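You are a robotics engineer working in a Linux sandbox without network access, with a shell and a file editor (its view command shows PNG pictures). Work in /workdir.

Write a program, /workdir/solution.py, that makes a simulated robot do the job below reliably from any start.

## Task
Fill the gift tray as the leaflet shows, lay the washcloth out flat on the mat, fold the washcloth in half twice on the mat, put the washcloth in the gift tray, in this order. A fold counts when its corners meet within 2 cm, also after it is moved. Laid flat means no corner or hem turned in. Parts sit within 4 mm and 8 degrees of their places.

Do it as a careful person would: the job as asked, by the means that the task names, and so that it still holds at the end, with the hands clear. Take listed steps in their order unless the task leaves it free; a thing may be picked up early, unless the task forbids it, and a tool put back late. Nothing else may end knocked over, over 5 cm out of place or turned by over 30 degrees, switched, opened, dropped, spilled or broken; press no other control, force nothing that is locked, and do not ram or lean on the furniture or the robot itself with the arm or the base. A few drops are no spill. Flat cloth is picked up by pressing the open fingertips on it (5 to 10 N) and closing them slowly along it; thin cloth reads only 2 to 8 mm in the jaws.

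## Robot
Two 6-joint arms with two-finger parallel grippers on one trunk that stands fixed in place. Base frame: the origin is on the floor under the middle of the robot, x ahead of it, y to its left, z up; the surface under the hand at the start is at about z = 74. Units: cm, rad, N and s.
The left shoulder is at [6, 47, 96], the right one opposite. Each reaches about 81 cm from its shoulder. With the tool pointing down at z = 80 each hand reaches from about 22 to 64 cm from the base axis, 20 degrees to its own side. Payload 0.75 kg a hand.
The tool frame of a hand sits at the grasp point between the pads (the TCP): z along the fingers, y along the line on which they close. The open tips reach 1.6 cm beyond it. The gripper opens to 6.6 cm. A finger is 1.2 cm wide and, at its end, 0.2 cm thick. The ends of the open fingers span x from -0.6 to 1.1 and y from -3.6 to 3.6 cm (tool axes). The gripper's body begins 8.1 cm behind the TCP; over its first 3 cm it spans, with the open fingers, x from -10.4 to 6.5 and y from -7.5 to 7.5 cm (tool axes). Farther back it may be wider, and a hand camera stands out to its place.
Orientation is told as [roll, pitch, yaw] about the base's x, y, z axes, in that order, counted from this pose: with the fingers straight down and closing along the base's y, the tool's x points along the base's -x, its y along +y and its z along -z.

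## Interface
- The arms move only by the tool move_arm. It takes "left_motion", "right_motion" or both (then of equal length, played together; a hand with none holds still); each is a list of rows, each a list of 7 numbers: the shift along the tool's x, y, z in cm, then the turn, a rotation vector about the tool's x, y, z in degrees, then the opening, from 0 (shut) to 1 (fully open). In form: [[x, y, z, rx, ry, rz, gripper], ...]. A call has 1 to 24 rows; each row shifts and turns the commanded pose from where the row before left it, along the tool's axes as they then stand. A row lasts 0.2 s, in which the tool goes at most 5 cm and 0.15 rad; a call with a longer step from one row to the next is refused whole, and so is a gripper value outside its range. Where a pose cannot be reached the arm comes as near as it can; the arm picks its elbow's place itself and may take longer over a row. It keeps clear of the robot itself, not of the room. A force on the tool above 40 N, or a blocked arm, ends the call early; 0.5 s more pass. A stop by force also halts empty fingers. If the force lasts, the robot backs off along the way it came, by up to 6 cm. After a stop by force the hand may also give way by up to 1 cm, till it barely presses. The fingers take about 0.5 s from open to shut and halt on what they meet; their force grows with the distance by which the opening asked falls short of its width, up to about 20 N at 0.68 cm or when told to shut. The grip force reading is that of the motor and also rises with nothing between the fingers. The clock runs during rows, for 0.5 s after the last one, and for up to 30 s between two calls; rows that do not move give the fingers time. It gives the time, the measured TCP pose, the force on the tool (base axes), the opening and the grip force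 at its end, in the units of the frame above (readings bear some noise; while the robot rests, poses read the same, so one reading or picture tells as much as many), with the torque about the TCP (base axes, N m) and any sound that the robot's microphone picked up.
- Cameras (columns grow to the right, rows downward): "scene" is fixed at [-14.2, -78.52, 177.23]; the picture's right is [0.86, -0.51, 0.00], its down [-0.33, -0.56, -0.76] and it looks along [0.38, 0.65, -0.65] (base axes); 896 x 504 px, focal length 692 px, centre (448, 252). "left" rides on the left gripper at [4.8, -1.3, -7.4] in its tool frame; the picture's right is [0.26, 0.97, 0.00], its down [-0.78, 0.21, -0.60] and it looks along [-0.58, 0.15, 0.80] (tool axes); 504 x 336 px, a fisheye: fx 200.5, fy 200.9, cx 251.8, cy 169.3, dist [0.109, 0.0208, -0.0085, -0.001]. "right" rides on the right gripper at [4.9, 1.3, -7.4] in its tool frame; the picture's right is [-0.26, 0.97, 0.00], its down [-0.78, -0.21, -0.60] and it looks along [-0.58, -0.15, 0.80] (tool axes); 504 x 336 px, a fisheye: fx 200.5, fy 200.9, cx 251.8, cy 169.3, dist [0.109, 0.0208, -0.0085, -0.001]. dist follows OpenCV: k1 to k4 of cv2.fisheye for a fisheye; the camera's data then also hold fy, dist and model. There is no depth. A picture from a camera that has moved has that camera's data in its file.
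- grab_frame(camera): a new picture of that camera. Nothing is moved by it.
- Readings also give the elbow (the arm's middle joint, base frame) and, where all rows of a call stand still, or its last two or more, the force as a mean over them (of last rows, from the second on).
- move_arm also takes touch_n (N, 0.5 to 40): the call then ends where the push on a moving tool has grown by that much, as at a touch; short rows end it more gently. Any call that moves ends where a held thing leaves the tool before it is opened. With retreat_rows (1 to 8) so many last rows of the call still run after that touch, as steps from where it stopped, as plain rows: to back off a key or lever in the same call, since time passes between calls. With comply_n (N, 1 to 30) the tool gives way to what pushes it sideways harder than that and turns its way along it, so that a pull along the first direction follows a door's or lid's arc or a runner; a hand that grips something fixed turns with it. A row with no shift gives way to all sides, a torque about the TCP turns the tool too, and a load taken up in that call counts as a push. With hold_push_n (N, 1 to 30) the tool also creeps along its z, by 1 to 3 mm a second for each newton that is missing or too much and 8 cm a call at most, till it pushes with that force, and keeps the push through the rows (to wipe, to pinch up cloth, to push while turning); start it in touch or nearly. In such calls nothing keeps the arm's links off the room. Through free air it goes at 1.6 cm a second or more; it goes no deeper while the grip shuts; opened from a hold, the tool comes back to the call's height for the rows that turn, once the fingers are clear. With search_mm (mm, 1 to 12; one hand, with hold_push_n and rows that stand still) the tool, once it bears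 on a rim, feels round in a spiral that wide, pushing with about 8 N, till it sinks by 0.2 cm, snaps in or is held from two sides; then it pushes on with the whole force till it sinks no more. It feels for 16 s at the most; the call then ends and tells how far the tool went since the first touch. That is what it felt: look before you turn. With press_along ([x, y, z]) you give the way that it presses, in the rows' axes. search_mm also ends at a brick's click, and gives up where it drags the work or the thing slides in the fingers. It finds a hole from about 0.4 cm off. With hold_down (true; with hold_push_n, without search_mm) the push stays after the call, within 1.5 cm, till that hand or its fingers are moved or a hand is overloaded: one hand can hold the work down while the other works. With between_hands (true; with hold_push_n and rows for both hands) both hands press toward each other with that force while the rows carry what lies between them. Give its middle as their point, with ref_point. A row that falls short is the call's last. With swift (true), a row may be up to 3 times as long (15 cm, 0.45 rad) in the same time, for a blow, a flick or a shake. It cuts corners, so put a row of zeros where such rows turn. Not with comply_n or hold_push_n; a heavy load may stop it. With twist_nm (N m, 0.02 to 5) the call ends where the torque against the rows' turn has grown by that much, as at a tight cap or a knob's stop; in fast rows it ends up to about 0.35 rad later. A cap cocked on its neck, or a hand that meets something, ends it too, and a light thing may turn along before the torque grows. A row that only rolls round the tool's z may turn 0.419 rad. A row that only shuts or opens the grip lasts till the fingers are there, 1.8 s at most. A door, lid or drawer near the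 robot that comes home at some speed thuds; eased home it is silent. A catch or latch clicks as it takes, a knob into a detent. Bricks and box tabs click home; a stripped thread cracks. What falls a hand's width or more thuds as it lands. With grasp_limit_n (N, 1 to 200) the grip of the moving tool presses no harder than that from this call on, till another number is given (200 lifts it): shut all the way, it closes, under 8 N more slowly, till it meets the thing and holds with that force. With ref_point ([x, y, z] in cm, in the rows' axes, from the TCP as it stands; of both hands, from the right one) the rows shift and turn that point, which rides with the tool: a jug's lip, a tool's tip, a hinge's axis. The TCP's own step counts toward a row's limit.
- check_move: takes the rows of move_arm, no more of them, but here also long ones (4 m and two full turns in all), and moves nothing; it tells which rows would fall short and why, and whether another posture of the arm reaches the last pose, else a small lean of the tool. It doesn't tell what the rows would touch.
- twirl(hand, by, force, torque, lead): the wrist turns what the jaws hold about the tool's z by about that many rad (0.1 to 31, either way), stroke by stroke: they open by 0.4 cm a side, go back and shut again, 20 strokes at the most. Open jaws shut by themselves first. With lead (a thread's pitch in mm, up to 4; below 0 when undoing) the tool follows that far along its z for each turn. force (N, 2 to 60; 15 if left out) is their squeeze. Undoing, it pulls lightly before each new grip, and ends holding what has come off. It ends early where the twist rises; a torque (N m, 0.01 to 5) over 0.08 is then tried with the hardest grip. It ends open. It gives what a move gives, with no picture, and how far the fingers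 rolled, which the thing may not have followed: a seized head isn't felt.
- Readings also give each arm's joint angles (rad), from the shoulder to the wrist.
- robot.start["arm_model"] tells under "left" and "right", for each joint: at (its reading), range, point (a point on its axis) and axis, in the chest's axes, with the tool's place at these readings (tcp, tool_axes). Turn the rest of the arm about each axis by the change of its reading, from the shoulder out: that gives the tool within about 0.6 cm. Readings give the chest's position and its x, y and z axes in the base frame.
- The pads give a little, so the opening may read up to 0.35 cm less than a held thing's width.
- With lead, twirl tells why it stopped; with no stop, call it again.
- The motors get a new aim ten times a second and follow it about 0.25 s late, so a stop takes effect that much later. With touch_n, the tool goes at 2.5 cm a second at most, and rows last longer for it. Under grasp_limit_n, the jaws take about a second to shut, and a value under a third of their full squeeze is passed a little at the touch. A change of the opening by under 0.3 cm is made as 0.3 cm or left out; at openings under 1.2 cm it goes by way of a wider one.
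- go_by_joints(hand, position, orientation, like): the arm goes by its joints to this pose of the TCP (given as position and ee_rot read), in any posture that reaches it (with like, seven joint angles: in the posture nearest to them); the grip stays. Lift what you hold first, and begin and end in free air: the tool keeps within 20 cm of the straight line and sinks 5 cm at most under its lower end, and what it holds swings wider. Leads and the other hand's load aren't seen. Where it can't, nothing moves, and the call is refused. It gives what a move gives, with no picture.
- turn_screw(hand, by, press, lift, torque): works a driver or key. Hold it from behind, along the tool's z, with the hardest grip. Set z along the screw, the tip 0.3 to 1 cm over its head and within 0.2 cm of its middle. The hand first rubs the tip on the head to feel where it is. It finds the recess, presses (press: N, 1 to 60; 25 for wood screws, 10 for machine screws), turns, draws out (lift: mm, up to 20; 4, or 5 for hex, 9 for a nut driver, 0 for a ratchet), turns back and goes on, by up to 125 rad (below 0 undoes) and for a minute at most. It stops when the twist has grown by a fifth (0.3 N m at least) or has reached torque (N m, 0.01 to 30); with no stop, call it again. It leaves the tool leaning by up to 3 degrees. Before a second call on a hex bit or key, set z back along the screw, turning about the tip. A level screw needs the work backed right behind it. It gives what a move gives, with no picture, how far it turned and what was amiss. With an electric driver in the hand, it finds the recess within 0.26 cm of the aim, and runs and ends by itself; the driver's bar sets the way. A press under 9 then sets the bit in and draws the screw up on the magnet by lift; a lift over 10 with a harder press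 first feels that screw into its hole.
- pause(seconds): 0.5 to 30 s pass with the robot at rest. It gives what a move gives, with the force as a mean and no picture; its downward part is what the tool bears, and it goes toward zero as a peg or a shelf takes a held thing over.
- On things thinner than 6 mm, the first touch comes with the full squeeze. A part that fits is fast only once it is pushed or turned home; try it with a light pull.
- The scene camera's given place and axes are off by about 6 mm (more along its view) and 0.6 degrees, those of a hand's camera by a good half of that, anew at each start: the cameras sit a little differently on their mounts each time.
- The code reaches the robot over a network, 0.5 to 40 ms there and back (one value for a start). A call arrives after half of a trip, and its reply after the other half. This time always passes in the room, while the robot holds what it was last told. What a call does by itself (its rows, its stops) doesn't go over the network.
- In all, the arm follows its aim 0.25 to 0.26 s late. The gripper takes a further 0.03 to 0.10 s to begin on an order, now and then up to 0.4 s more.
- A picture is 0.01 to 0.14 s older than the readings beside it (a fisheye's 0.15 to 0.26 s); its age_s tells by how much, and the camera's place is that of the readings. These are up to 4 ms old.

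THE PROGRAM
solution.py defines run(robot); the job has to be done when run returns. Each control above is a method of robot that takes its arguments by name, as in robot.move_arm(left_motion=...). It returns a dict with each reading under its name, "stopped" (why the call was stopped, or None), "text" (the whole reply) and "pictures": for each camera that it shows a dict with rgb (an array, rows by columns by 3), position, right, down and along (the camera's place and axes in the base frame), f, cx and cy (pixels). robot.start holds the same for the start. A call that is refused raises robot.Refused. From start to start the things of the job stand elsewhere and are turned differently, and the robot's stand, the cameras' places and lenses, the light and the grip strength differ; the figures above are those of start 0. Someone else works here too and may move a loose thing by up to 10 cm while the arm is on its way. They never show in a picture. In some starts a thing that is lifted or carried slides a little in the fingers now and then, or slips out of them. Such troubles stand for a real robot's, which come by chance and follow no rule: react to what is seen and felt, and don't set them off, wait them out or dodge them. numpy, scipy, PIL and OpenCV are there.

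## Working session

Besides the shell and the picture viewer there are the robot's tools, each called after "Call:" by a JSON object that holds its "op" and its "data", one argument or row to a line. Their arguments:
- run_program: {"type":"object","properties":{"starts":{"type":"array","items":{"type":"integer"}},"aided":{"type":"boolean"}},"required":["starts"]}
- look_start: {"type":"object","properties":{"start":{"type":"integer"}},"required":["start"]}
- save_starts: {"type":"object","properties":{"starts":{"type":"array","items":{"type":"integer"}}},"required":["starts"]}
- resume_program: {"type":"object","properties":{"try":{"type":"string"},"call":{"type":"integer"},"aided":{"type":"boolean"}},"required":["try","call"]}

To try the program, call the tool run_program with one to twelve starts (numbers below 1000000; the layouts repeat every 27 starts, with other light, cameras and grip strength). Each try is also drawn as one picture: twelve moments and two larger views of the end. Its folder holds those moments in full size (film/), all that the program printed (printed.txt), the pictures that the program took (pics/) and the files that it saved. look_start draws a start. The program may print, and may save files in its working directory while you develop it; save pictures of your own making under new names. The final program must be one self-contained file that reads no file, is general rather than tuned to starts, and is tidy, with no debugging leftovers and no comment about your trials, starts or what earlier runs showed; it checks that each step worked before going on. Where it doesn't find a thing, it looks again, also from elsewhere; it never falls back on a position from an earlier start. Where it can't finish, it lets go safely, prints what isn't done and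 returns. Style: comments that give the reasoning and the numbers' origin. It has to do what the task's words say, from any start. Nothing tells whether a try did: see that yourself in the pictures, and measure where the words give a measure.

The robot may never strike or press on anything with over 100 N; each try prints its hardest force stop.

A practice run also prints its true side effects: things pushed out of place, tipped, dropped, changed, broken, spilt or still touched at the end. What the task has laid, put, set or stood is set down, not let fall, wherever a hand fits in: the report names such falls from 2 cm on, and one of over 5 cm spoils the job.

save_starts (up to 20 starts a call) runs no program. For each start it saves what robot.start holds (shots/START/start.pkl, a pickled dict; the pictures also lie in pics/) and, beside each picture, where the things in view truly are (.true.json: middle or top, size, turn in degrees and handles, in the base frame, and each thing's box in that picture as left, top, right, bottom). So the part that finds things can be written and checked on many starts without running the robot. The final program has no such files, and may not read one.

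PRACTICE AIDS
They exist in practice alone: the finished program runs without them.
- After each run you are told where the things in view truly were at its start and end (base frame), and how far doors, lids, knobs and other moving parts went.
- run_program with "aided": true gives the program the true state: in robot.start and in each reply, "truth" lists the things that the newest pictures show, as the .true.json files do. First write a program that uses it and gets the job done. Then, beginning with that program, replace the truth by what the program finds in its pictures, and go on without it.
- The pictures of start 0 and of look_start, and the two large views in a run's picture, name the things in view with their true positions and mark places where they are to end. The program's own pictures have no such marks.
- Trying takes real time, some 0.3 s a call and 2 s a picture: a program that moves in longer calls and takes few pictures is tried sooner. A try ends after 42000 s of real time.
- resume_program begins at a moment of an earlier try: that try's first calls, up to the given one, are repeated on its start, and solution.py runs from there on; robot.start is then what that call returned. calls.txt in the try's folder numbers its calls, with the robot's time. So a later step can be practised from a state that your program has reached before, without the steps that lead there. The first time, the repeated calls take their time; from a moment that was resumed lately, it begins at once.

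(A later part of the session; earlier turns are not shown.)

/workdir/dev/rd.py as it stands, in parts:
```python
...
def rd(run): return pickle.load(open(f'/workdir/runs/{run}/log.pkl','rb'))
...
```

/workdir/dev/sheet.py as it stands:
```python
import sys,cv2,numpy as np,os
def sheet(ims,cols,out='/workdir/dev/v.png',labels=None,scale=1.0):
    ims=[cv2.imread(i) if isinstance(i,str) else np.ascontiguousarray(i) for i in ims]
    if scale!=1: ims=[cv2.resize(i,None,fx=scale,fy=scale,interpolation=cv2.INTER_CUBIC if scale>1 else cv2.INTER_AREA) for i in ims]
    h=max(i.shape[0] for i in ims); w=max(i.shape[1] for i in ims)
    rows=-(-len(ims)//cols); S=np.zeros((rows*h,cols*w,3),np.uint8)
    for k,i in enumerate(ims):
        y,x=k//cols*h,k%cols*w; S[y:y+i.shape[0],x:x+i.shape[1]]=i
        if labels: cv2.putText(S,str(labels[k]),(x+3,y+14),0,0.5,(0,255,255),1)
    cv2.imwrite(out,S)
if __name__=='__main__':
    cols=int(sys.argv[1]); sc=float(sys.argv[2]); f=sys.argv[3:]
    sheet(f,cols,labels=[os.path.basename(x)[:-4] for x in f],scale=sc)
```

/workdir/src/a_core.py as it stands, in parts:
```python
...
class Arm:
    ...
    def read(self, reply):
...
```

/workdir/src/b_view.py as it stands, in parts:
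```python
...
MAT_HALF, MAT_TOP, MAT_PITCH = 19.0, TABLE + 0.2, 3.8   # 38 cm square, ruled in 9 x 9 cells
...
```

```bash
cd /workdir && cat > dev/t_nud.py <<'EOF'
exec(open('/workdir/dev/rd.py').read())
rows=[]
for run in sorted(glob.glob(f'/workdir/runs/{sys.argv[1]}_start*')):
    log=rd(run.split('/')[-1]); cur={}
    for n,k,r in log:
        if n=='note' and k['tag']=='state' and k['name']=='nudge':
            if k['phase']=='before': cur={}
            cur[k['phase']]=k
            if k['phase']=='done': rows.append((run[-3:],cur))
pickle.dump(rows,open(f'/workdir/dev/cache_nudge{sys.argv[1]}.pkl','wb'))
def ab(k): C=k['C'][k['order']]; A=np.c_[k['way'],k['out']]; return np.array([(C[3]-C[0])@A,(C[2]-C[1])@A])
for run,c in sorted(rows,key=lambda r:(r[1]['done']['kind'],r[1]['done']['pinch'],r[1]['done']['c'],r[1]['done']['z'])):
    b,d=c['before'],c['done']; A=np.c_[b['way'],b['out']]
    if b['kind']=='strip':
        hs=[b['near'],'left' if b['near']=='right' else 'right']
        cmd=np.array([b['shift'][h]@b['out'] for h in hs]); act=np.array([(c['shifted']['tips'][h]-c['pressed']['tips'][h])@b['out'] for h in hs])
        z=np.array([c['pressed']['tips'][h][2]-MAT_TOP for h in hs]); low=(d['C']-b['C'])[b['order'][:2]]@b['out']
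        print(run,'c',b['c'],'z',b['z'],'P'*b['pinch'],z.round(1),'cmd',cmd.round(1),'act',act.round(1),'| was',ab(b)[:,1].round(1),'press',(ab(c['pressed'])-ab(b))[:,1].round(1),'shift',(ab(c['shifted'])-ab(c['pressed']))[:,1].round(1),'total',(ab(d)-ab(b))[:,1].round(1),'s %.1f>%.1f'%(ab(b)[:,0].mean(),ab(d)[:,0].mean()),'low',low.round(1))
    else:
        h=list(b['shift'])[0]; o=[b['order'][i] for i in(1,2,3,0)]
        print(run,'PK c',b['c'],'z',b['z'],'P'*b['pinch'],'%.1f'%(c['pressed']['tips'][h][2]-MAT_TOP),'cmd',(b['shift'][h]@A).round(1),'act',((c['shifted']['tips'][h]-c['pressed']['tips'][h])@A).round(1),'| OB,IB,IT,OT',((d['C']-b['C'])[o]@A).round(1).tolist(),'gap %.1f>%.1f'%tuple(cdist(k['C'][:,:2],k['C'][:,:2]).max() for k in(b,d)))
EOF
python3 dev/t_nud.py 024 | sed 's/\[ */[/g; s/ *\]/]/g; s/  */ /g'
```

```text
280 PK c 0 z 1.5 1.5 cmd [0.8 -0.] act [0.5 -0.] | OB,IB,IT,OT [[0.2, 0.3], [0.2, 0.1], [0.1, 0.2], [0.1, 0.2]] gap 1.8>1.9
280 PK c 0 z 2.3 2.0 cmd [0.8 -0.] act [0.7 0.2] | OB,IB,IT,OT [[0.3, 0.1], [0.3, 0.0], [0.3, 0.0], [0.3, 0.1]] gap 1.7>1.7
280 PK c 1 z 1.0 1.4 cmd [1.1 0.2] act [0.8 0.3] | OB,IB,IT,OT [[0.9, 0.3], [0.9, 0.4], [1.0, 0.3], [0.9, 0.3]] gap 1.9>1.9
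280 PK c 1 z 1.6 1.7 cmd [0.9 0.6] act [0.8 0.3] | OB,IB,IT,OT [[0.9, 0.3], [0.8, 0.3], [0.9, 0.3], [0.8, 0.4]] gap 1.7>1.7
280 PK c 1 z 0.4 P 1.3 cmd [1.2 0.3] act [1.6 0.1] | OB,IB,IT,OT [[0.4, -0.2], [0.4, -0.2], [0.3, -0.3], [0.6, -0.7]] gap 1.9>1.7
280 c 2.5 z 0.1 [0.5 0.6] cmd [-0.4 0.8] act [-0.2 0.4] | was [0.8 -2.2] press [0. -0.1] shift [-0. 0.1] total [-0. 0.1] s 1.5>1.5 low [-0.4 -0.2]
283 c 2.5 z 0.1 [0.6 0.7] cmd [0. 0.8] act [-0. 0.3] | was [1.1 -1.9] press [-0.1 -0.1] shift [0. 0.] total [-0.1 -0.] s 1.4>1.4 low [-0.1 0.1]
283 c 2.5 z 0.1 [0.7 0.8] cmd [-0.9 0.4] act [-0.4 0.5] | was [2.2 -1.6] press [0.1 0.2] shift [0. 0.1] total [0.2 0.3] s 1.6>1.5 low [-1.3 0.3]
296 c 2.5 z 0.1 [0.6 0.7] cmd [-0.3 0.8] act [-0.1 0.6] | was [1.5 -2.] press [-0.1 0.1] shift [-0. -0.1] total [-0.1 0.1] s 1.2>1.2 low [-0.1 0.4]
296 c 2.5 z 0.1 [0.6 0.8] cmd [-0.5 -0.] act [-0.1 0.4] | was [0.8 -1.3] press [0. -0.2] shift [-0. 0.1] total [-0. 0.] s 1.1>1.1 low [-0.1 0.1]
271 c 2.5 z 0.6 [0.8 0.7] cmd [-0.1 0.7] act [0.1 0.6] | was [1.3 -1.8] press [-0.1 -0.2] shift [0. 0.2] total [-0.2 0.] s 1.1>1.1 low [0.3 -0.1]
271 c 2.5 z 0.6 [0.7 1.1] cmd [-0.3 -1.1] act [-0.1 -0.5] | was [1.2 0.2] press [-0. 0.] shift [0. -0.2] total [-0. -0.1] s -0.0>0.0 low [0.1 -0.3]
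280 c 2.5 z 0.6 [0.7 0.6] cmd [-0.6 -0.2] act [-0.4 -0.] | was [1.7 -0.9] press [-0. 0.] shift [-0. 0.] total [-0. 0.1] s 1.0>1.0 low [-0.8 -0.]
280 c 2.5 z 0.6 [0.8 0.6] cmd [0.3 1.] act [0.3 0.5] | was [0.9 -2.1] press [0. 0.] shift [0. 0.] total [0. 0.1] s 1.6>1.6 low [-0.3 0.]
282 c 2.5 z 0.6 [0.8 0.7] cmd [0.1 1.3] act [0.3 1.] | was [1.1 -2.5] press [-0. -0.1] shift [0. 0.2] total [-0. 0.1] s 1.5>1.5 low [0.2 0.4]
283 c 2.5 z 0.6 [0.7 0.8] cmd [0.4 1.8] act [0.5 1.4] | was [0.8 -2.] press [0. 0.] shift [0.1 0.1] total [0.1 0.1] s 1.5>1.5 low [-0.3 0.9]
283 c 2.5 z 0.6 [0.9 0.8] cmd [0.2 0.8] act [0.1 0.4] | was [1. -1.9] press [0. -0.1] shift [0.1 0.1] total [0.1 -0.] s 1.5>1.6 low [-0.4 0.1]
293 c 2.5 z 0.6 [0.7 0.7] cmd [1.3 1.8] act [1.2 1.6] | was [0.6 -2.1] press [0. -0.1] shift [-0.1 -0.] total [0. -0.] s 1.6>1.6 low [1. 1.6]
296 c 2.5 z 0.6 [0.9 0.6] cmd [0.2 1.7] act [0.4 1.5] | was [1.1 -1.8] press [-0.1 -0.1] shift [0. 0.1] total [0. -0.1] s 1.1>1.1 low [0.1 0.6]
296 c 2.5 z 0.6 [0.8 0.6] cmd [0.2 0.6] act [0. 0.2] | was [0.9 -1.7] press [0. -0.2] shift [0. 0.] total [0. -0.1] s 1.4>1.5 low [0. 0.]
296 c 2.5 z 0.6 [0.9 0.7] cmd [0.3 0.3] act [0.7 0.3] | was [0.7 -1.3] press [0. -0.1] shift [-0. 0.1] total [-0. -0.] s 1.2>1.1 low [0.3 -0.5]
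271 c 2.5 z 1.2 [0.9 1.1] cmd [-0.3 0.6] act [-0.4 0.5] | was [1.5 -1.8] press [0. -0.1] shift [-0.2 0.] total [-0.2 0.] s 1.1>1.1 low [0. 0.1]
280 c 2.5 z 1.2 [1.2 0.9] cmd [0.4 1.] act [0.2 0.7] | was [0.8 -2.1] press [0. 0.] shift [0. -0.] total [0. -0.] s 1.5>1.6 low [0. 0.1]
283 c 2.5 z 1.2 [1.1 0.9] cmd [-0.6 0.5] act [-0.7 0.3] | was [1. -2.] press [0. -0.1] shift [-0.2 0.1] total [-0.2 0.] s 1.4>1.4 low [-0.3 0.]
283 c 2.5 z 1.2 [1.2 1.2] cmd [0.1 0.9] act [0.2 0.8] | was [1.1 -2.] press [0. 0.] shift [0. 0.1] total [0. 0.1] s 1.5>1.5 low [0.1 0.5]
296 c 2.5 z 1.2 [0.9 1.] cmd [-1. 0.4] act [-0.9 0.4] | was [1.4 -1.9] press [0. 0.] shift [-0.4 0.] total [-0.4 0.] s 1.2>1.1 low [-0.4 0.]
296 c 2.5 z 1.2 [0.9 0.9] cmd [0.2 0.3] act [0. 0.2] | was [0.8 -1.3] press [0. 0.] shift [0. 0.] total [0. -0.] s 1.1>1.1 low [0. 0.1]
280 c 4.0 z 0.9 [1. 0.8] cmd [0.1 -0.1] act [0.3 -0.1] | was [1. -0.8] press [0. 0.1] shift [-0. -0.1] total [0. 0.1] s 1.5>1.5 low [0.3 -0.3]
283 c 4.0 z 0.9 [1.1 0.8] cmd [-0. 0.8] act [0.3 0.4] | was [1.2 -1.9] press [0. 0.] shift [-0. 0.1] total [-0.1 0.1] s 1.4>1.5 low [0.4 0.2]
283 c 4.0 z 0.9 [1. 0.9] cmd [-0.8 0.6] act [-0.6 0.4] | was [2.1 -1.8] press [0. 0.1] shift [0.1 0.1] total [0.1 0.1] s 1.7>1.7 low [-0.8 0.3]
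296 c 4.0 z 0.9 [0.9 0.7] cmd [1.3 1.7] act [1.4 1.5] | was [0.7 -2.] press [0. 0.] shift [0.1 0.1] total [0.2 0.1] s 1.0>1.0 low [0.6 1.]
280 c 10 z 0.1 [0.5 0.5] cmd [0.4 1.] act [0. 0.3] | was [0.8 -2.1] press [-0.1 -0.3] shift [0. 0.1] total [0. -0.1] s 1.5>1.5 low [0.5 0.8]
283 c 10 z 0.1 [0.6 0.6] cmd [0.9 1.5] act [0.1 0.6] | was [1.1 -1.8] press [0. -0.1] shift [0. -0.] total [0. -0.1] s 1.5>1.4 low [0.7 1.]
283 c 10 z 0.1 [0.5 0.6] cmd [-1.6 0.2] act [-1.8 -0.1] | was [2.2 -1.7] press [-0.1 0.1] shift [-0.1 -0.1] total [0. 0.1] s 1.7>1.6 low [-2. 0.]
296 c 10 z 0.1 [0.5 0.5] cmd [0.2 0.8] act [0. -0.] | was [0.9 -1.9] press [-0.1 -0.1] shift [0. 0.1] total [-0.1 -0.] s 1.0>1.0 low [0.2 0.4]
296 c 10 z 0.1 [0.5 0.5] cmd [0.1 0.2] act [-0.3 0.] | was [0.9 -1.3] press [-0.1 -0.1] shift [-0. 0.] total [-0.1 0.] s 1.1>1.1 low [-0.1 0.3]
271 c 10 z 0.6 [0.8 0.6] cmd [-0.9 0.4] act [-0.8 0.] | was [1.3 -1.8] press [0.1 -0.2] shift [-0.2 0.1] total [-0. -0.] s 1.1>1.1 low [-0.7 0.2]
280 c 10 z 0.6 [0.6 0.6] cmd [0.5 1.8] act [0. 1.1] | was [0.8 -2.1] press [-0.1 -0.1] shift [0. 0.1] total [0.1 -0.] s 1.6>1.6 low [-0.1 1.2]
282 c 10 z 0.6 [0.7 0.6] cmd [0.1 1.7] act [0. 1.1] | was [1.2 -2.6] press [-0.1 -0.] shift [-0.1 -0.] total [-0.1 0.1] s 1.4>1.5 low [0.2 1.4]
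283 c 10 z 0.6 [0.7 0.7] cmd [0.3 0.9] act [-0. 0.2] | was [0.8 -2.] press [0. -0.1] shift [0. 0.1] total [0. -0.] s 1.4>1.5 low [0.2 0.3]
283 c 10 z 0.6 [0.7 0.7] cmd [0.2 1.7] act [-0.1 1.] | was [1.1 -1.9] press [-0.1 -0.] shift [0.1 0.] total [-0.1 -0.] s 1.5>1.5 low [0. 1.3]
296 c 10 z 0.6 [0.7 0.7] cmd [0.1 0.8] act [-0. 0.2] | was [1. -1.9] press [0. 0.] shift [0. -0.] total [0.1 0.1] s 1.1>1.1 low [0.2 0.3]
296 c 10 z 0.6 [0.6 0.6] cmd [0.3 1.3] act [0. 0.7] | was [0.8 -1.3] press [-0.1 0.] shift [0.1 0.] total [-0.1 0.] s 1.1>1.2 low [0.2 0.9]
280 c 11 z -0.1 P [0.4 0.4] cmd [1.1 1.7] act [1.2 1.5] | was [0.9 -2.] press [-0.3 0.] shift [0.4 1.] total [0.1 1.2] s 1.6>1.5 low [0.3 0.7]
283 c 11 z -0.1 P [0.5 0.6] cmd [0.2 0.8] act [0.2 0.5] | was [0.9 -1.9] press [-0.1 -0.1] shift [-0.6 -0.2] total [-0. -0.2] s 1.5>1.5 low [0.6 0.2]
283 c 11 z -0.1 P [0.5 0.6] cmd [1. 1.6] act [1.3 1.9] | was [1.1 -1.9] press [-0.1 -0.1] shift [0.6 -0.3] total [1. 0.1] s 1.6>1.7 low [0.7 0.8]
296 c 11 z -0.1 P [0.5 0.5] cmd [0.1 0.8] act [0.4 0.7] | was [1.1 -1.9] press [-0.2 0.] shift [-0.8 -0.] total [-0.4 -0.1] s 1.1>1.0 low [0.7 0.3]
```

```bash
cd /workdir && ls && ls runs | tail -20 && wc -l src/*.py
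```

```text
dev
pics
runs
shots
solution.py
src
start0
022_start234
022_start242
023_start244
023_start245
023_start247
023_start253
023_start254
023_start256
023_start258
023_start262
023_start269
024_start271
024_start274
024_start277
024_start280
024_start282
024_start283
024_start291
024_start293
024_start296
   441 src/a_core.py
   338 src/b_view.py
    97 src/c_shapes.py
   184 src/d_things.py
   497 src/e_bench.py
   310 src/f_tray.py
   110 src/g_outline.py
   108 src/h_layers.py
   340 src/h_spread.py
   268 src/i_fold.py
   127 src/j_job.py
  2820 total
```

```bash
cd /workdir && cat src/a_core.py
```

```text
import copy
import itertools

import cv2
import numpy as np
from scipy.ndimage import gaussian_filter1d, minimum_filter1d
from scipy.optimize import least_squares
from scipy.spatial.distance import cdist

TABLE = 74.0      # height of the table top; all heights are calibrated to it
TIP = 1.6         # the fingertips reach this far beyond the TCP
TIPS = np.array([0.4, 0.0, TIP])   # the middle between their ends, in the tool frame
FULL_OPEN = 6.6   # widest opening of the jaws
AHEAD, UP = np.array([1.0, 0.0, 0.0]), np.array([0.0, 0.0, 1.0])
DOWN_AXES = np.diag([-1.0, 1.0, -1.0])   # tool axes at roll = pitch = yaw = 0


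class Trouble(Exception):
    """A step did not work; the text says which."""


class Lost(Trouble):
    """A move, a grasp or a placing failed in a way that is worth another try."""


# ---------------------------------------------------------------------------
# Poses (4 x 4 matrices, cm; angles named yaw or tilt are in degrees)
# ---------------------------------------------------------------------------

def rot(vector):
    return cv2.Rodrigues(np.array(vector, float))[0]


def rotvec(R):
    axis = np.array([R[2, 1] - R[1, 2], R[0, 2] - R[2, 0], R[1, 0] - R[0, 1]]) / 2
    sin, cos = np.linalg.norm(axis), (np.trace(R) - 1) / 2
    if cos < -0.9:
        return cv2.Rodrigues(np.ascontiguousarray(R))[0].ravel()
    return axis * (np.arctan2(sin, cos) / sin if sin > 1e-12 else 1.0)


def pose(position=(0, 0, 0), R=None):
    M = np.eye(4)
    M[:3, 3] = position
    if R is not None:
        M[:3, :3] = R
    return M


def spin(yaw):
    return rot(UP * np.radians(yaw))


def upright(x, y, z, yaw):
    return pose((x, y, z), spin(yaw))


def yaw_of(M):
    return bearing(M[:2, 0])


def bearing(v):
    return np.degrees(np.arctan2(v[1], v[0]))


def heading(yaw):
    return spin(yaw)[:, 0]


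def wrap(angle, period=360.0):
    return (angle + period / 2) % period - period / 2


def unit(v):
    return v / np.maximum(np.linalg.norm(v, axis=-1, keepdims=True), 1e-9)


def norm(v):
    return np.linalg.norm(v, axis=-1)


def inv(M):
    return pose(-M[:3, :3].T @ M[:3, 3], M[:3, :3].T)


def apply(M, points):
    return np.asarray(points, float) @ M[:3, :3].T + M[:3, 3]


def from_six(v):
    return pose(v[:3], rot(v[3:]))


def to_six(M):
    return np.r_[M[:3, 3], rotvec(M[:3, :3])]


def shifted(M, by):
    return pose(M[:3, 3] + by, M[:3, :3])


def raised(M, height):
    return shifted(M, UP * height)


def orthonormal(R):
    u, _, vt = np.linalg.svd(R)
    return u @ vt


def camera_pose(picture):
    axes = np.c_[picture["right"], picture["down"], picture["along"]]
    return pose(picture["position"], orthonormal(axes))


# ---------------------------------------------------------------------------
# Arms
# ---------------------------------------------------------------------------

JOINTS = [0, 1, 3, 4, 5, 6]   # the third of the seven readings is a dummy
HAND_LENGTH = 20.0            # wrist centre to TCP, from the arm model
WRIST_REACH = 59.3            # upper arm 30.6 + forearm 30, less a bend of the elbow
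ELBOW_LIMIT = 2.47            # the arm silently stays short of bends over about 2.53 rad
# Friction and gravity leave each joint this far from its aim (rad) after a move
# up (1) or down (-1) its range. They are first values; each arm refines them.
JOINT_LAG = {1: (-0.006, 0.002, 0.0, -0.005, -0.004, -0.008), -1: (0.006, 0.022, 0.02, 0.005, 0.006, 0.008)}
# The robot keeps these corners of the hand (fingers, rail, camera, back; tool
# axes) off its base plate. They and the limits come from check_move's answers.
HAND_CORNERS = np.array([[x, side * y, z] for side in (1, -1) for x, y, z in (
    (1.5, 3.6, 1.6), (2.2, 4.9, -1.0), (-1.6, 4.9, -1.0), (3.3, 7.4, -4.2), (-3.4, 7.4, -4.2), (6.6, 1.5, -6.4),
    (-9.8, 2.0, -9.5))])
PLATE_FRONT, PLATE_TOP = 18.7, 84.5


class Arm:
    """Kinematics and state of one arm.

    The readings come from the motors and are off by constant joint offsets.
    `nominal` maps joints to the pose that the robot reports and is commanded
    in; `true` maps them to where the hand really is, once calibrated.
    """

    def __init__(self, name, start):
        model = start["arm_model"][name]
        chest = np.array(start["chest position"])
        self.name = name
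        self.side = 1 if name == "left" else -1
        self.rest = np.array(model["at"])[JOINTS]
        self.range = np.array(model["range"])[JOINTS]
        self.points = np.array(model["point"])[JOINTS] + chest
        self.axes = unit(np.array(model["axis"])[JOINTS])
        self.home = pose(model["tcp"] + chest, orthonormal(np.array(model["tool_axes"]).T))
        self.shoulder = self.points[1]
        self.errors = np.zeros(18)   # joint offsets, camera mount, arm base
        self.lag = {way: np.array(lag) for way, lag in JOINT_LAG.items()}
        self.opening, self.view = 1.0, None
        self.read(start)
        self.lose_aim()
        self.mounts = [to_six(inv(self.nominal(self.q)) @ camera_pose(start["pictures"][name]))]

    def read(self, reply):
        roll, pitch, yaw = reply[self.name + "_ee_rot"]
        R = rot([0, 0, yaw]) @ rot([0, pitch, 0]) @ rot([roll, 0, 0]) @ DOWN_AXES
        # The pose is told to 0.1 mm, the joints only to 1 mrad: refine them.
        joints = np.array(reply[self.name + "_joint angles"])[JOINTS]
        self.q = self.invert(pose(reply[self.name + "_position"], R), joints)
        self.force = np.array(reply[self.name + "_contact_force"])
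        self.width = reply[self.name + "_gripper_width"]
        self.squeeze = reply[self.name + "_gripper_force"]

    def chain(self, q):
        """Tool pose and its Jacobian by the product of the joints' turns."""
        M, axes, points = np.eye(4), [], []
        for axis, point, angle in zip(self.axes, self.points, q - self.rest):
            axes.append(M[:3, :3] @ axis)
            points.append(apply(M, point))
            R = rot(axis * angle)
            M = M @ pose(point - R @ point, R)
        M = M @ self.home
        return M, np.vstack([np.cross(axes, M[:3, 3] - np.array(points)).T, np.array(axes).T])

    def nominal(self, q):
        return self.chain(q)[0]

    def invert(self, target, q):
        """Damped Newton steps from q to the joints of a nominal pose."""
        scale = np.r_[1, 1, 1, [HAND_LENGTH] * 3]
        for _ in range(40):
            M, J = self.chain(q)
            miss = scale * np.r_[target[:3, 3] - M[:3, 3], rotvec(target[:3, :3] @ M[:3, :3].T)]
            if np.abs(miss).max() < 1e-3:
                break
            J = J * scale[:, None]
            step = np.linalg.solve(J.T @ J + 0.05 * np.eye(6), J.T @ miss)
            q = q + step / max(1.0, np.abs(step).max() / 0.4)
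        return q

    def base(self, errors):
        return pose(self.shoulder) @ from_six(errors[12:]) @ pose(-self.shoulder)

    def true(self, q, errors=None):
        errors = self.errors if errors is None else errors
        return self.base(errors) @ self.nominal(q + errors[:6])

    def mount(self, errors=None):
        """True pose of the camera in the tool frame."""
        errors = self.errors if errors is None else errors
        return from_six(errors[6:12]) @ self.told_mount()

    def told_mount(self):
        return from_six(np.mean(self.mounts, axis=0))

    @property
    def tool(self):
        return self.true(self.q)

    pose = tool

    def solve(self, target, reach=WRIST_REACH):
        """Joints (elbow up, wrist unflipped) for a true pose, or None."""
        target = inv(self.base(self.errors)) @ target
        wrist = target[:3, 3] - HAND_LENGTH * target[:3, 2] - self.shoulder
        if norm(wrist) > reach:
            return None
        azimuth = np.radians(bearing(wrist))
        q = np.array([azimuth * self.axes[0, 2], 0.3, 1.4, 0.0, 1.2, 0.0])
        sideways = self.nominal(q)[:3, :2].T @ target[:3, 0]
        q[5] = np.arctan2(sideways[1], sideways[0]) * np.sign(self.axes[5] @ self.home[:3, 2])
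        q = self.invert(target, q)
        if norm(to_six(inv(self.nominal(q)) @ target)) > 0.02:
            return None
        q = q - self.errors[:6]
        q[5] = wrap(q[5], 2 * np.pi)
        inside = (q > self.range[:, 0] + 0.05) & (q < self.range[:, 1] - 0.05)
        # A nearly straight wrist would make the forearm spin: keep it bent.
        return q if inside.all() and q[4] > 0.15 and abs(q[3]) < 1.4 else None

    def meets_plate(self, M):
        x, y, z = apply(M, HAND_CORNERS).T
        # The arms' own feet stand on the plate and are taller.
        wall = np.where(np.abs(np.abs(y) - abs(self.shoulder[1])) < 12, PLATE_TOP + 6, PLATE_TOP)
        return ((x < PLATE_FRONT) & (z < wall)).any()

    def can(self, *poses):
        """Whether the arm reaches all these poses with some room to spare."""
        for M in poses:
            q = None if self.meets_plate(M) else self.solve(M, WRIST_REACH - 0.5)
            if q is None or q[2] > ELBOW_LIMIT:
                return False
        return True

    def azimuth(self, point):
        return bearing(np.asarray(point)[:2] - self.shoulder[:2])

    def hand(self, point, yaw, tilt=0.0, lean=None, held=(0, 0, 0)):
        """Tool pose with its point `held` at a place: fingers down and the camera
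        looking along yaw, then tilted so that the fingers point toward the
        direction lean (away from the shoulder, if none is given)."""
        lean = self.azimuth(point) if lean is None else lean
        R = rot(np.radians(tilt) * heading(lean - 90)) @ spin(yaw) @ DOWN_AXES
        return pose(np.array(point) - R @ held, R)

    def leaning(self, M, held=(0, 0, 0)):
        """A pose, tilted about a point of the tool as far as the arm needs to reach it."""
        point = apply(M, held)
        for tilt in np.radians(np.arange(0, 70, 2)):
            R = rot(tilt * heading(self.azimuth(point) - 90)) @ M[:3, :3]
            if norm(point - R @ held - HAND_LENGTH * R[:, 2] - self.shoulder) < WRIST_REACH - 1.5:
                break
        return pose(point - R @ held, R)

    def reaching(self, point, yaw, tilt=0.0, held=(0, 0, 0)):
        return self.leaning(self.hand(point, yaw, tilt, None, held), held)

    def viewing(self, point, distance, yaw, tilt=0.0, ahead=8.0):
        """A pose from which the camera sees a point so many degrees ahead of the
        fingers' direction. The fingers leave -8 to 18 degrees free."""
        for more in range(int(tilt), 75, 3):
            M = self.hand(point, yaw, more)
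            sight = rot([0, -np.radians(ahead), 0])[:, 2]
            M[:3, 3] = point - M[:3, :3] @ (distance * sight + self.mount()[:3, 3])
            if self.can(M):
                return M
        return None

    def lose_aim(self):
        """Rows count from the robot's aim, which is unknown at first and after a
        stop or a push. The next long free move shows it again."""
        self.aim, self.lost_aim = self.q - (self.lag[1] + self.lag[-1]) / 2, True

    def aim_for(self, q, q_from):
        """The aim that friction turns into the joints q, coming from q_from."""
        ways = [q - q_from > 0.002, q - q_from < -0.002]
        return q - np.select(ways, [self.lag[1], self.lag[-1]], self.q - self.aim)

    def learn(self, turned):
        """After a free move, joints that slid show their lag, or else the aim."""
        slid = np.abs(turned) > 0.03
        surplus = (self.q - self.aim - np.where(turned > 0, self.lag[1], self.lag[-1])) * slid
        if self.lost_aim or np.abs(surplus).max() > 0.04:
            self.aim, self.lost_aim = self.aim + surplus, slid.sum() < 5
        else:
            for way in self.lag:
                self.lag[way] += 0.25 * surplus * (np.sign(turned) == way)


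def eased(count):
    """Shares of a path after each of so many rows, slower at both ends."""
    middle = np.arange(count) + 0.5
    steps = np.minimum(1.0, np.minimum(middle, count - middle) / 1.5)
    return np.cumsum(steps) / steps.sum()


class Body:
    """Both arms: motion, grip and pictures."""

    def __init__(self, robot):
        self.robot = robot
        self.left, self.right = self.arms = [Arm(name, robot.start) for name in ("left", "right")]
        self.moved = False
        self.table_colour = {}

    def call(self, control, **arguments):
        try:
            reply = getattr(self.robot, control)(**arguments)
        except self.robot.Refused as refusal:
            raise Trouble(f"{control} was refused: {refusal}") from None
        for arm in self.arms:
            arm.read(reply)
        self.moved = control != "pause"
        return reply

    def pause(self, seconds=0.5):
        self.call("pause", seconds=seconds)

    @staticmethod
    def line(arm, start, end, count):
        """Rows for a straight way of the TCP. The orientation follows the
        joints, so that the wrist turns the way that its range allows."""
        first, last = arm.nominal(start), arm.nominal(end)
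        rows, before = [], first
        for share in eased(count):
            M = arm.nominal(start + share * (end - start))
            M[:3, 3] = first[:3, 3] + share * (last[:3, 3] - first[:3, 3])
            rows.append(to_six(inv(before) @ M))
            before = M
        return np.array(rows)

    def play(self, aims, speed=20.0, openings=None, **options):
        """Runs the arms together through their lists of aims; False if stopped."""
        rows = {arm: [] for arm in aims}
        for leg in range(len(next(iter(aims.values())))):
            for count in itertools.count(1):
                lines = [self.line(arm, ([arm.aim] + way)[leg], way[leg], count) for arm, way in aims.items()]
                steps = np.vstack(lines)
                # A row lasts 0.2 s and may turn by 0.15 rad.
                if norm(steps[:, :3]).max() <= speed * 0.2 and norm(steps[:, 3:]).max() <= 0.145:
                    break
            for arm, steps in zip(aims, lines):
                rows[arm].extend(steps)
        for arm, way in aims.items():
            if openings and arm in openings:
                arm.opening = float(np.clip(openings[arm] / FULL_OPEN, 0, 1))
            rows[arm] = [[*map(float, row[:3]), *map(float, np.degrees(row[3:])), arm.opening]
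                         for row in rows[arm]]
            arm.aim = way[-1]
        for first in range(0, len(rows[arm]), 24):
            motions = {arm.name + "_motion": rows[arm][first:first + 24] for arm in aims}
            reply = self.call("move_arm", **motions, **options)
            if reply["stopped"] or "out of reach" in reply["text"]:
                for arm in aims:
                    arm.lose_aim()
                return False
        return True

    def move_both(self, paths, speed=20.0, openings=None, free=True, **options):
        """Moves hands through lists of true poses; False if stopped on the way.
        `free` says that nothing but a light load acts on the hands at the end."""
        aims, last_start = {}, {}
        for arm, path in paths.items():
            joints = [arm.solve(M, WRIST_REACH + 0.7) for M in path]
            if any(q is None for q in joints):
                raise Lost(f"the {arm.name} hand cannot reach {path[-1][:3, 3].round()}")
            aims[arm] = [arm.aim_for(q, before) for q, before in zip(joints, [arm.q] + joints)]
            last_start[arm] = ([arm.q] + joints)[-2]
        arrived = self.play(aims, speed, openings, **options)
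        if arrived and free:
            for arm in paths:
                arm.learn(arm.q - last_start[arm])
        return arrived

    def move(self, arm, *path, speed=20.0, opening=None, **options):
        return self.move_both({arm: path}, speed, None if opening is None else {arm: opening}, **options)

    def creep(self, arm, target, point=(0, 0, 0), within=0.12, tries=3):
        """Corrects a pose in free air till a point of the tool is where the target
        has it. Every move scatters by about 1 mm, so less is a matter of luck."""
        def miss():
            return norm((apply(arm.tool, point) - apply(target, point)) * (1, 1, 0.5))

        for _ in range(tries):
            if miss() < within:
                break
            self.move(arm, target, speed=5.0)
        return miss()

    def push(self, arm, force, rows, opening=None, **options):
        """Presses straight down with a force for so many rows; then, if an
        opening is given, the jaws go to it while the push lasts."""
        motion = [[0.0] * 6 + [arm.opening]] * rows
        if opening is not None:
            arm.opening = opening / FULL_OPEN
            motion += [[0.0] * 6 + [arm.opening]] * 2
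        reply = self.call("move_arm", **{arm.name + "_motion": motion}, hold_push_n=force,
                          press_along=(-arm.tool[2, :3]).tolist(), **options)
        arm.lose_aim()
        return reply

    def grip(self, arms, opening, limit=200):
        """Sets the jaws of one or two hands; the second row lets them settle."""
        arms = arms if isinstance(arms, (list, tuple)) else [arms]
        for arm in arms:
            arm.opening = float(np.clip(opening / FULL_OPEN, 0, 1))
        motions = {arm.name + "_motion": [[0.0] * 6 + [arm.opening]] * 2 for arm in arms}
        self.call("move_arm", **motions, grasp_limit_n=limit)

    def look(self, arm):
        """A picture from a hand, with the calibrated pose of its camera."""
        if self.moved:
            self.pause()   # pictures are 0.26 s old, and the arm trails by as much
        picture = self.robot.grab_frame(camera=arm.name)["pictures"][arm.name]
        told = camera_pose(picture)
        if len(arm.mounts) < 6:
            arm.mounts.append(to_six(inv(arm.nominal(arm.q)) @ told))
        arm.q = arm.invert(told @ inv(arm.told_mount()), arm.q)
        view = View(picture, arm.tool @ arm.mount(), arm)
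        if arm.name not in self.table_colour:
            self.table_colour[arm.name] = view.find_table_colour()
        view.balance(self.table_colour[arm.name])
        arm.view = view
        return view
```

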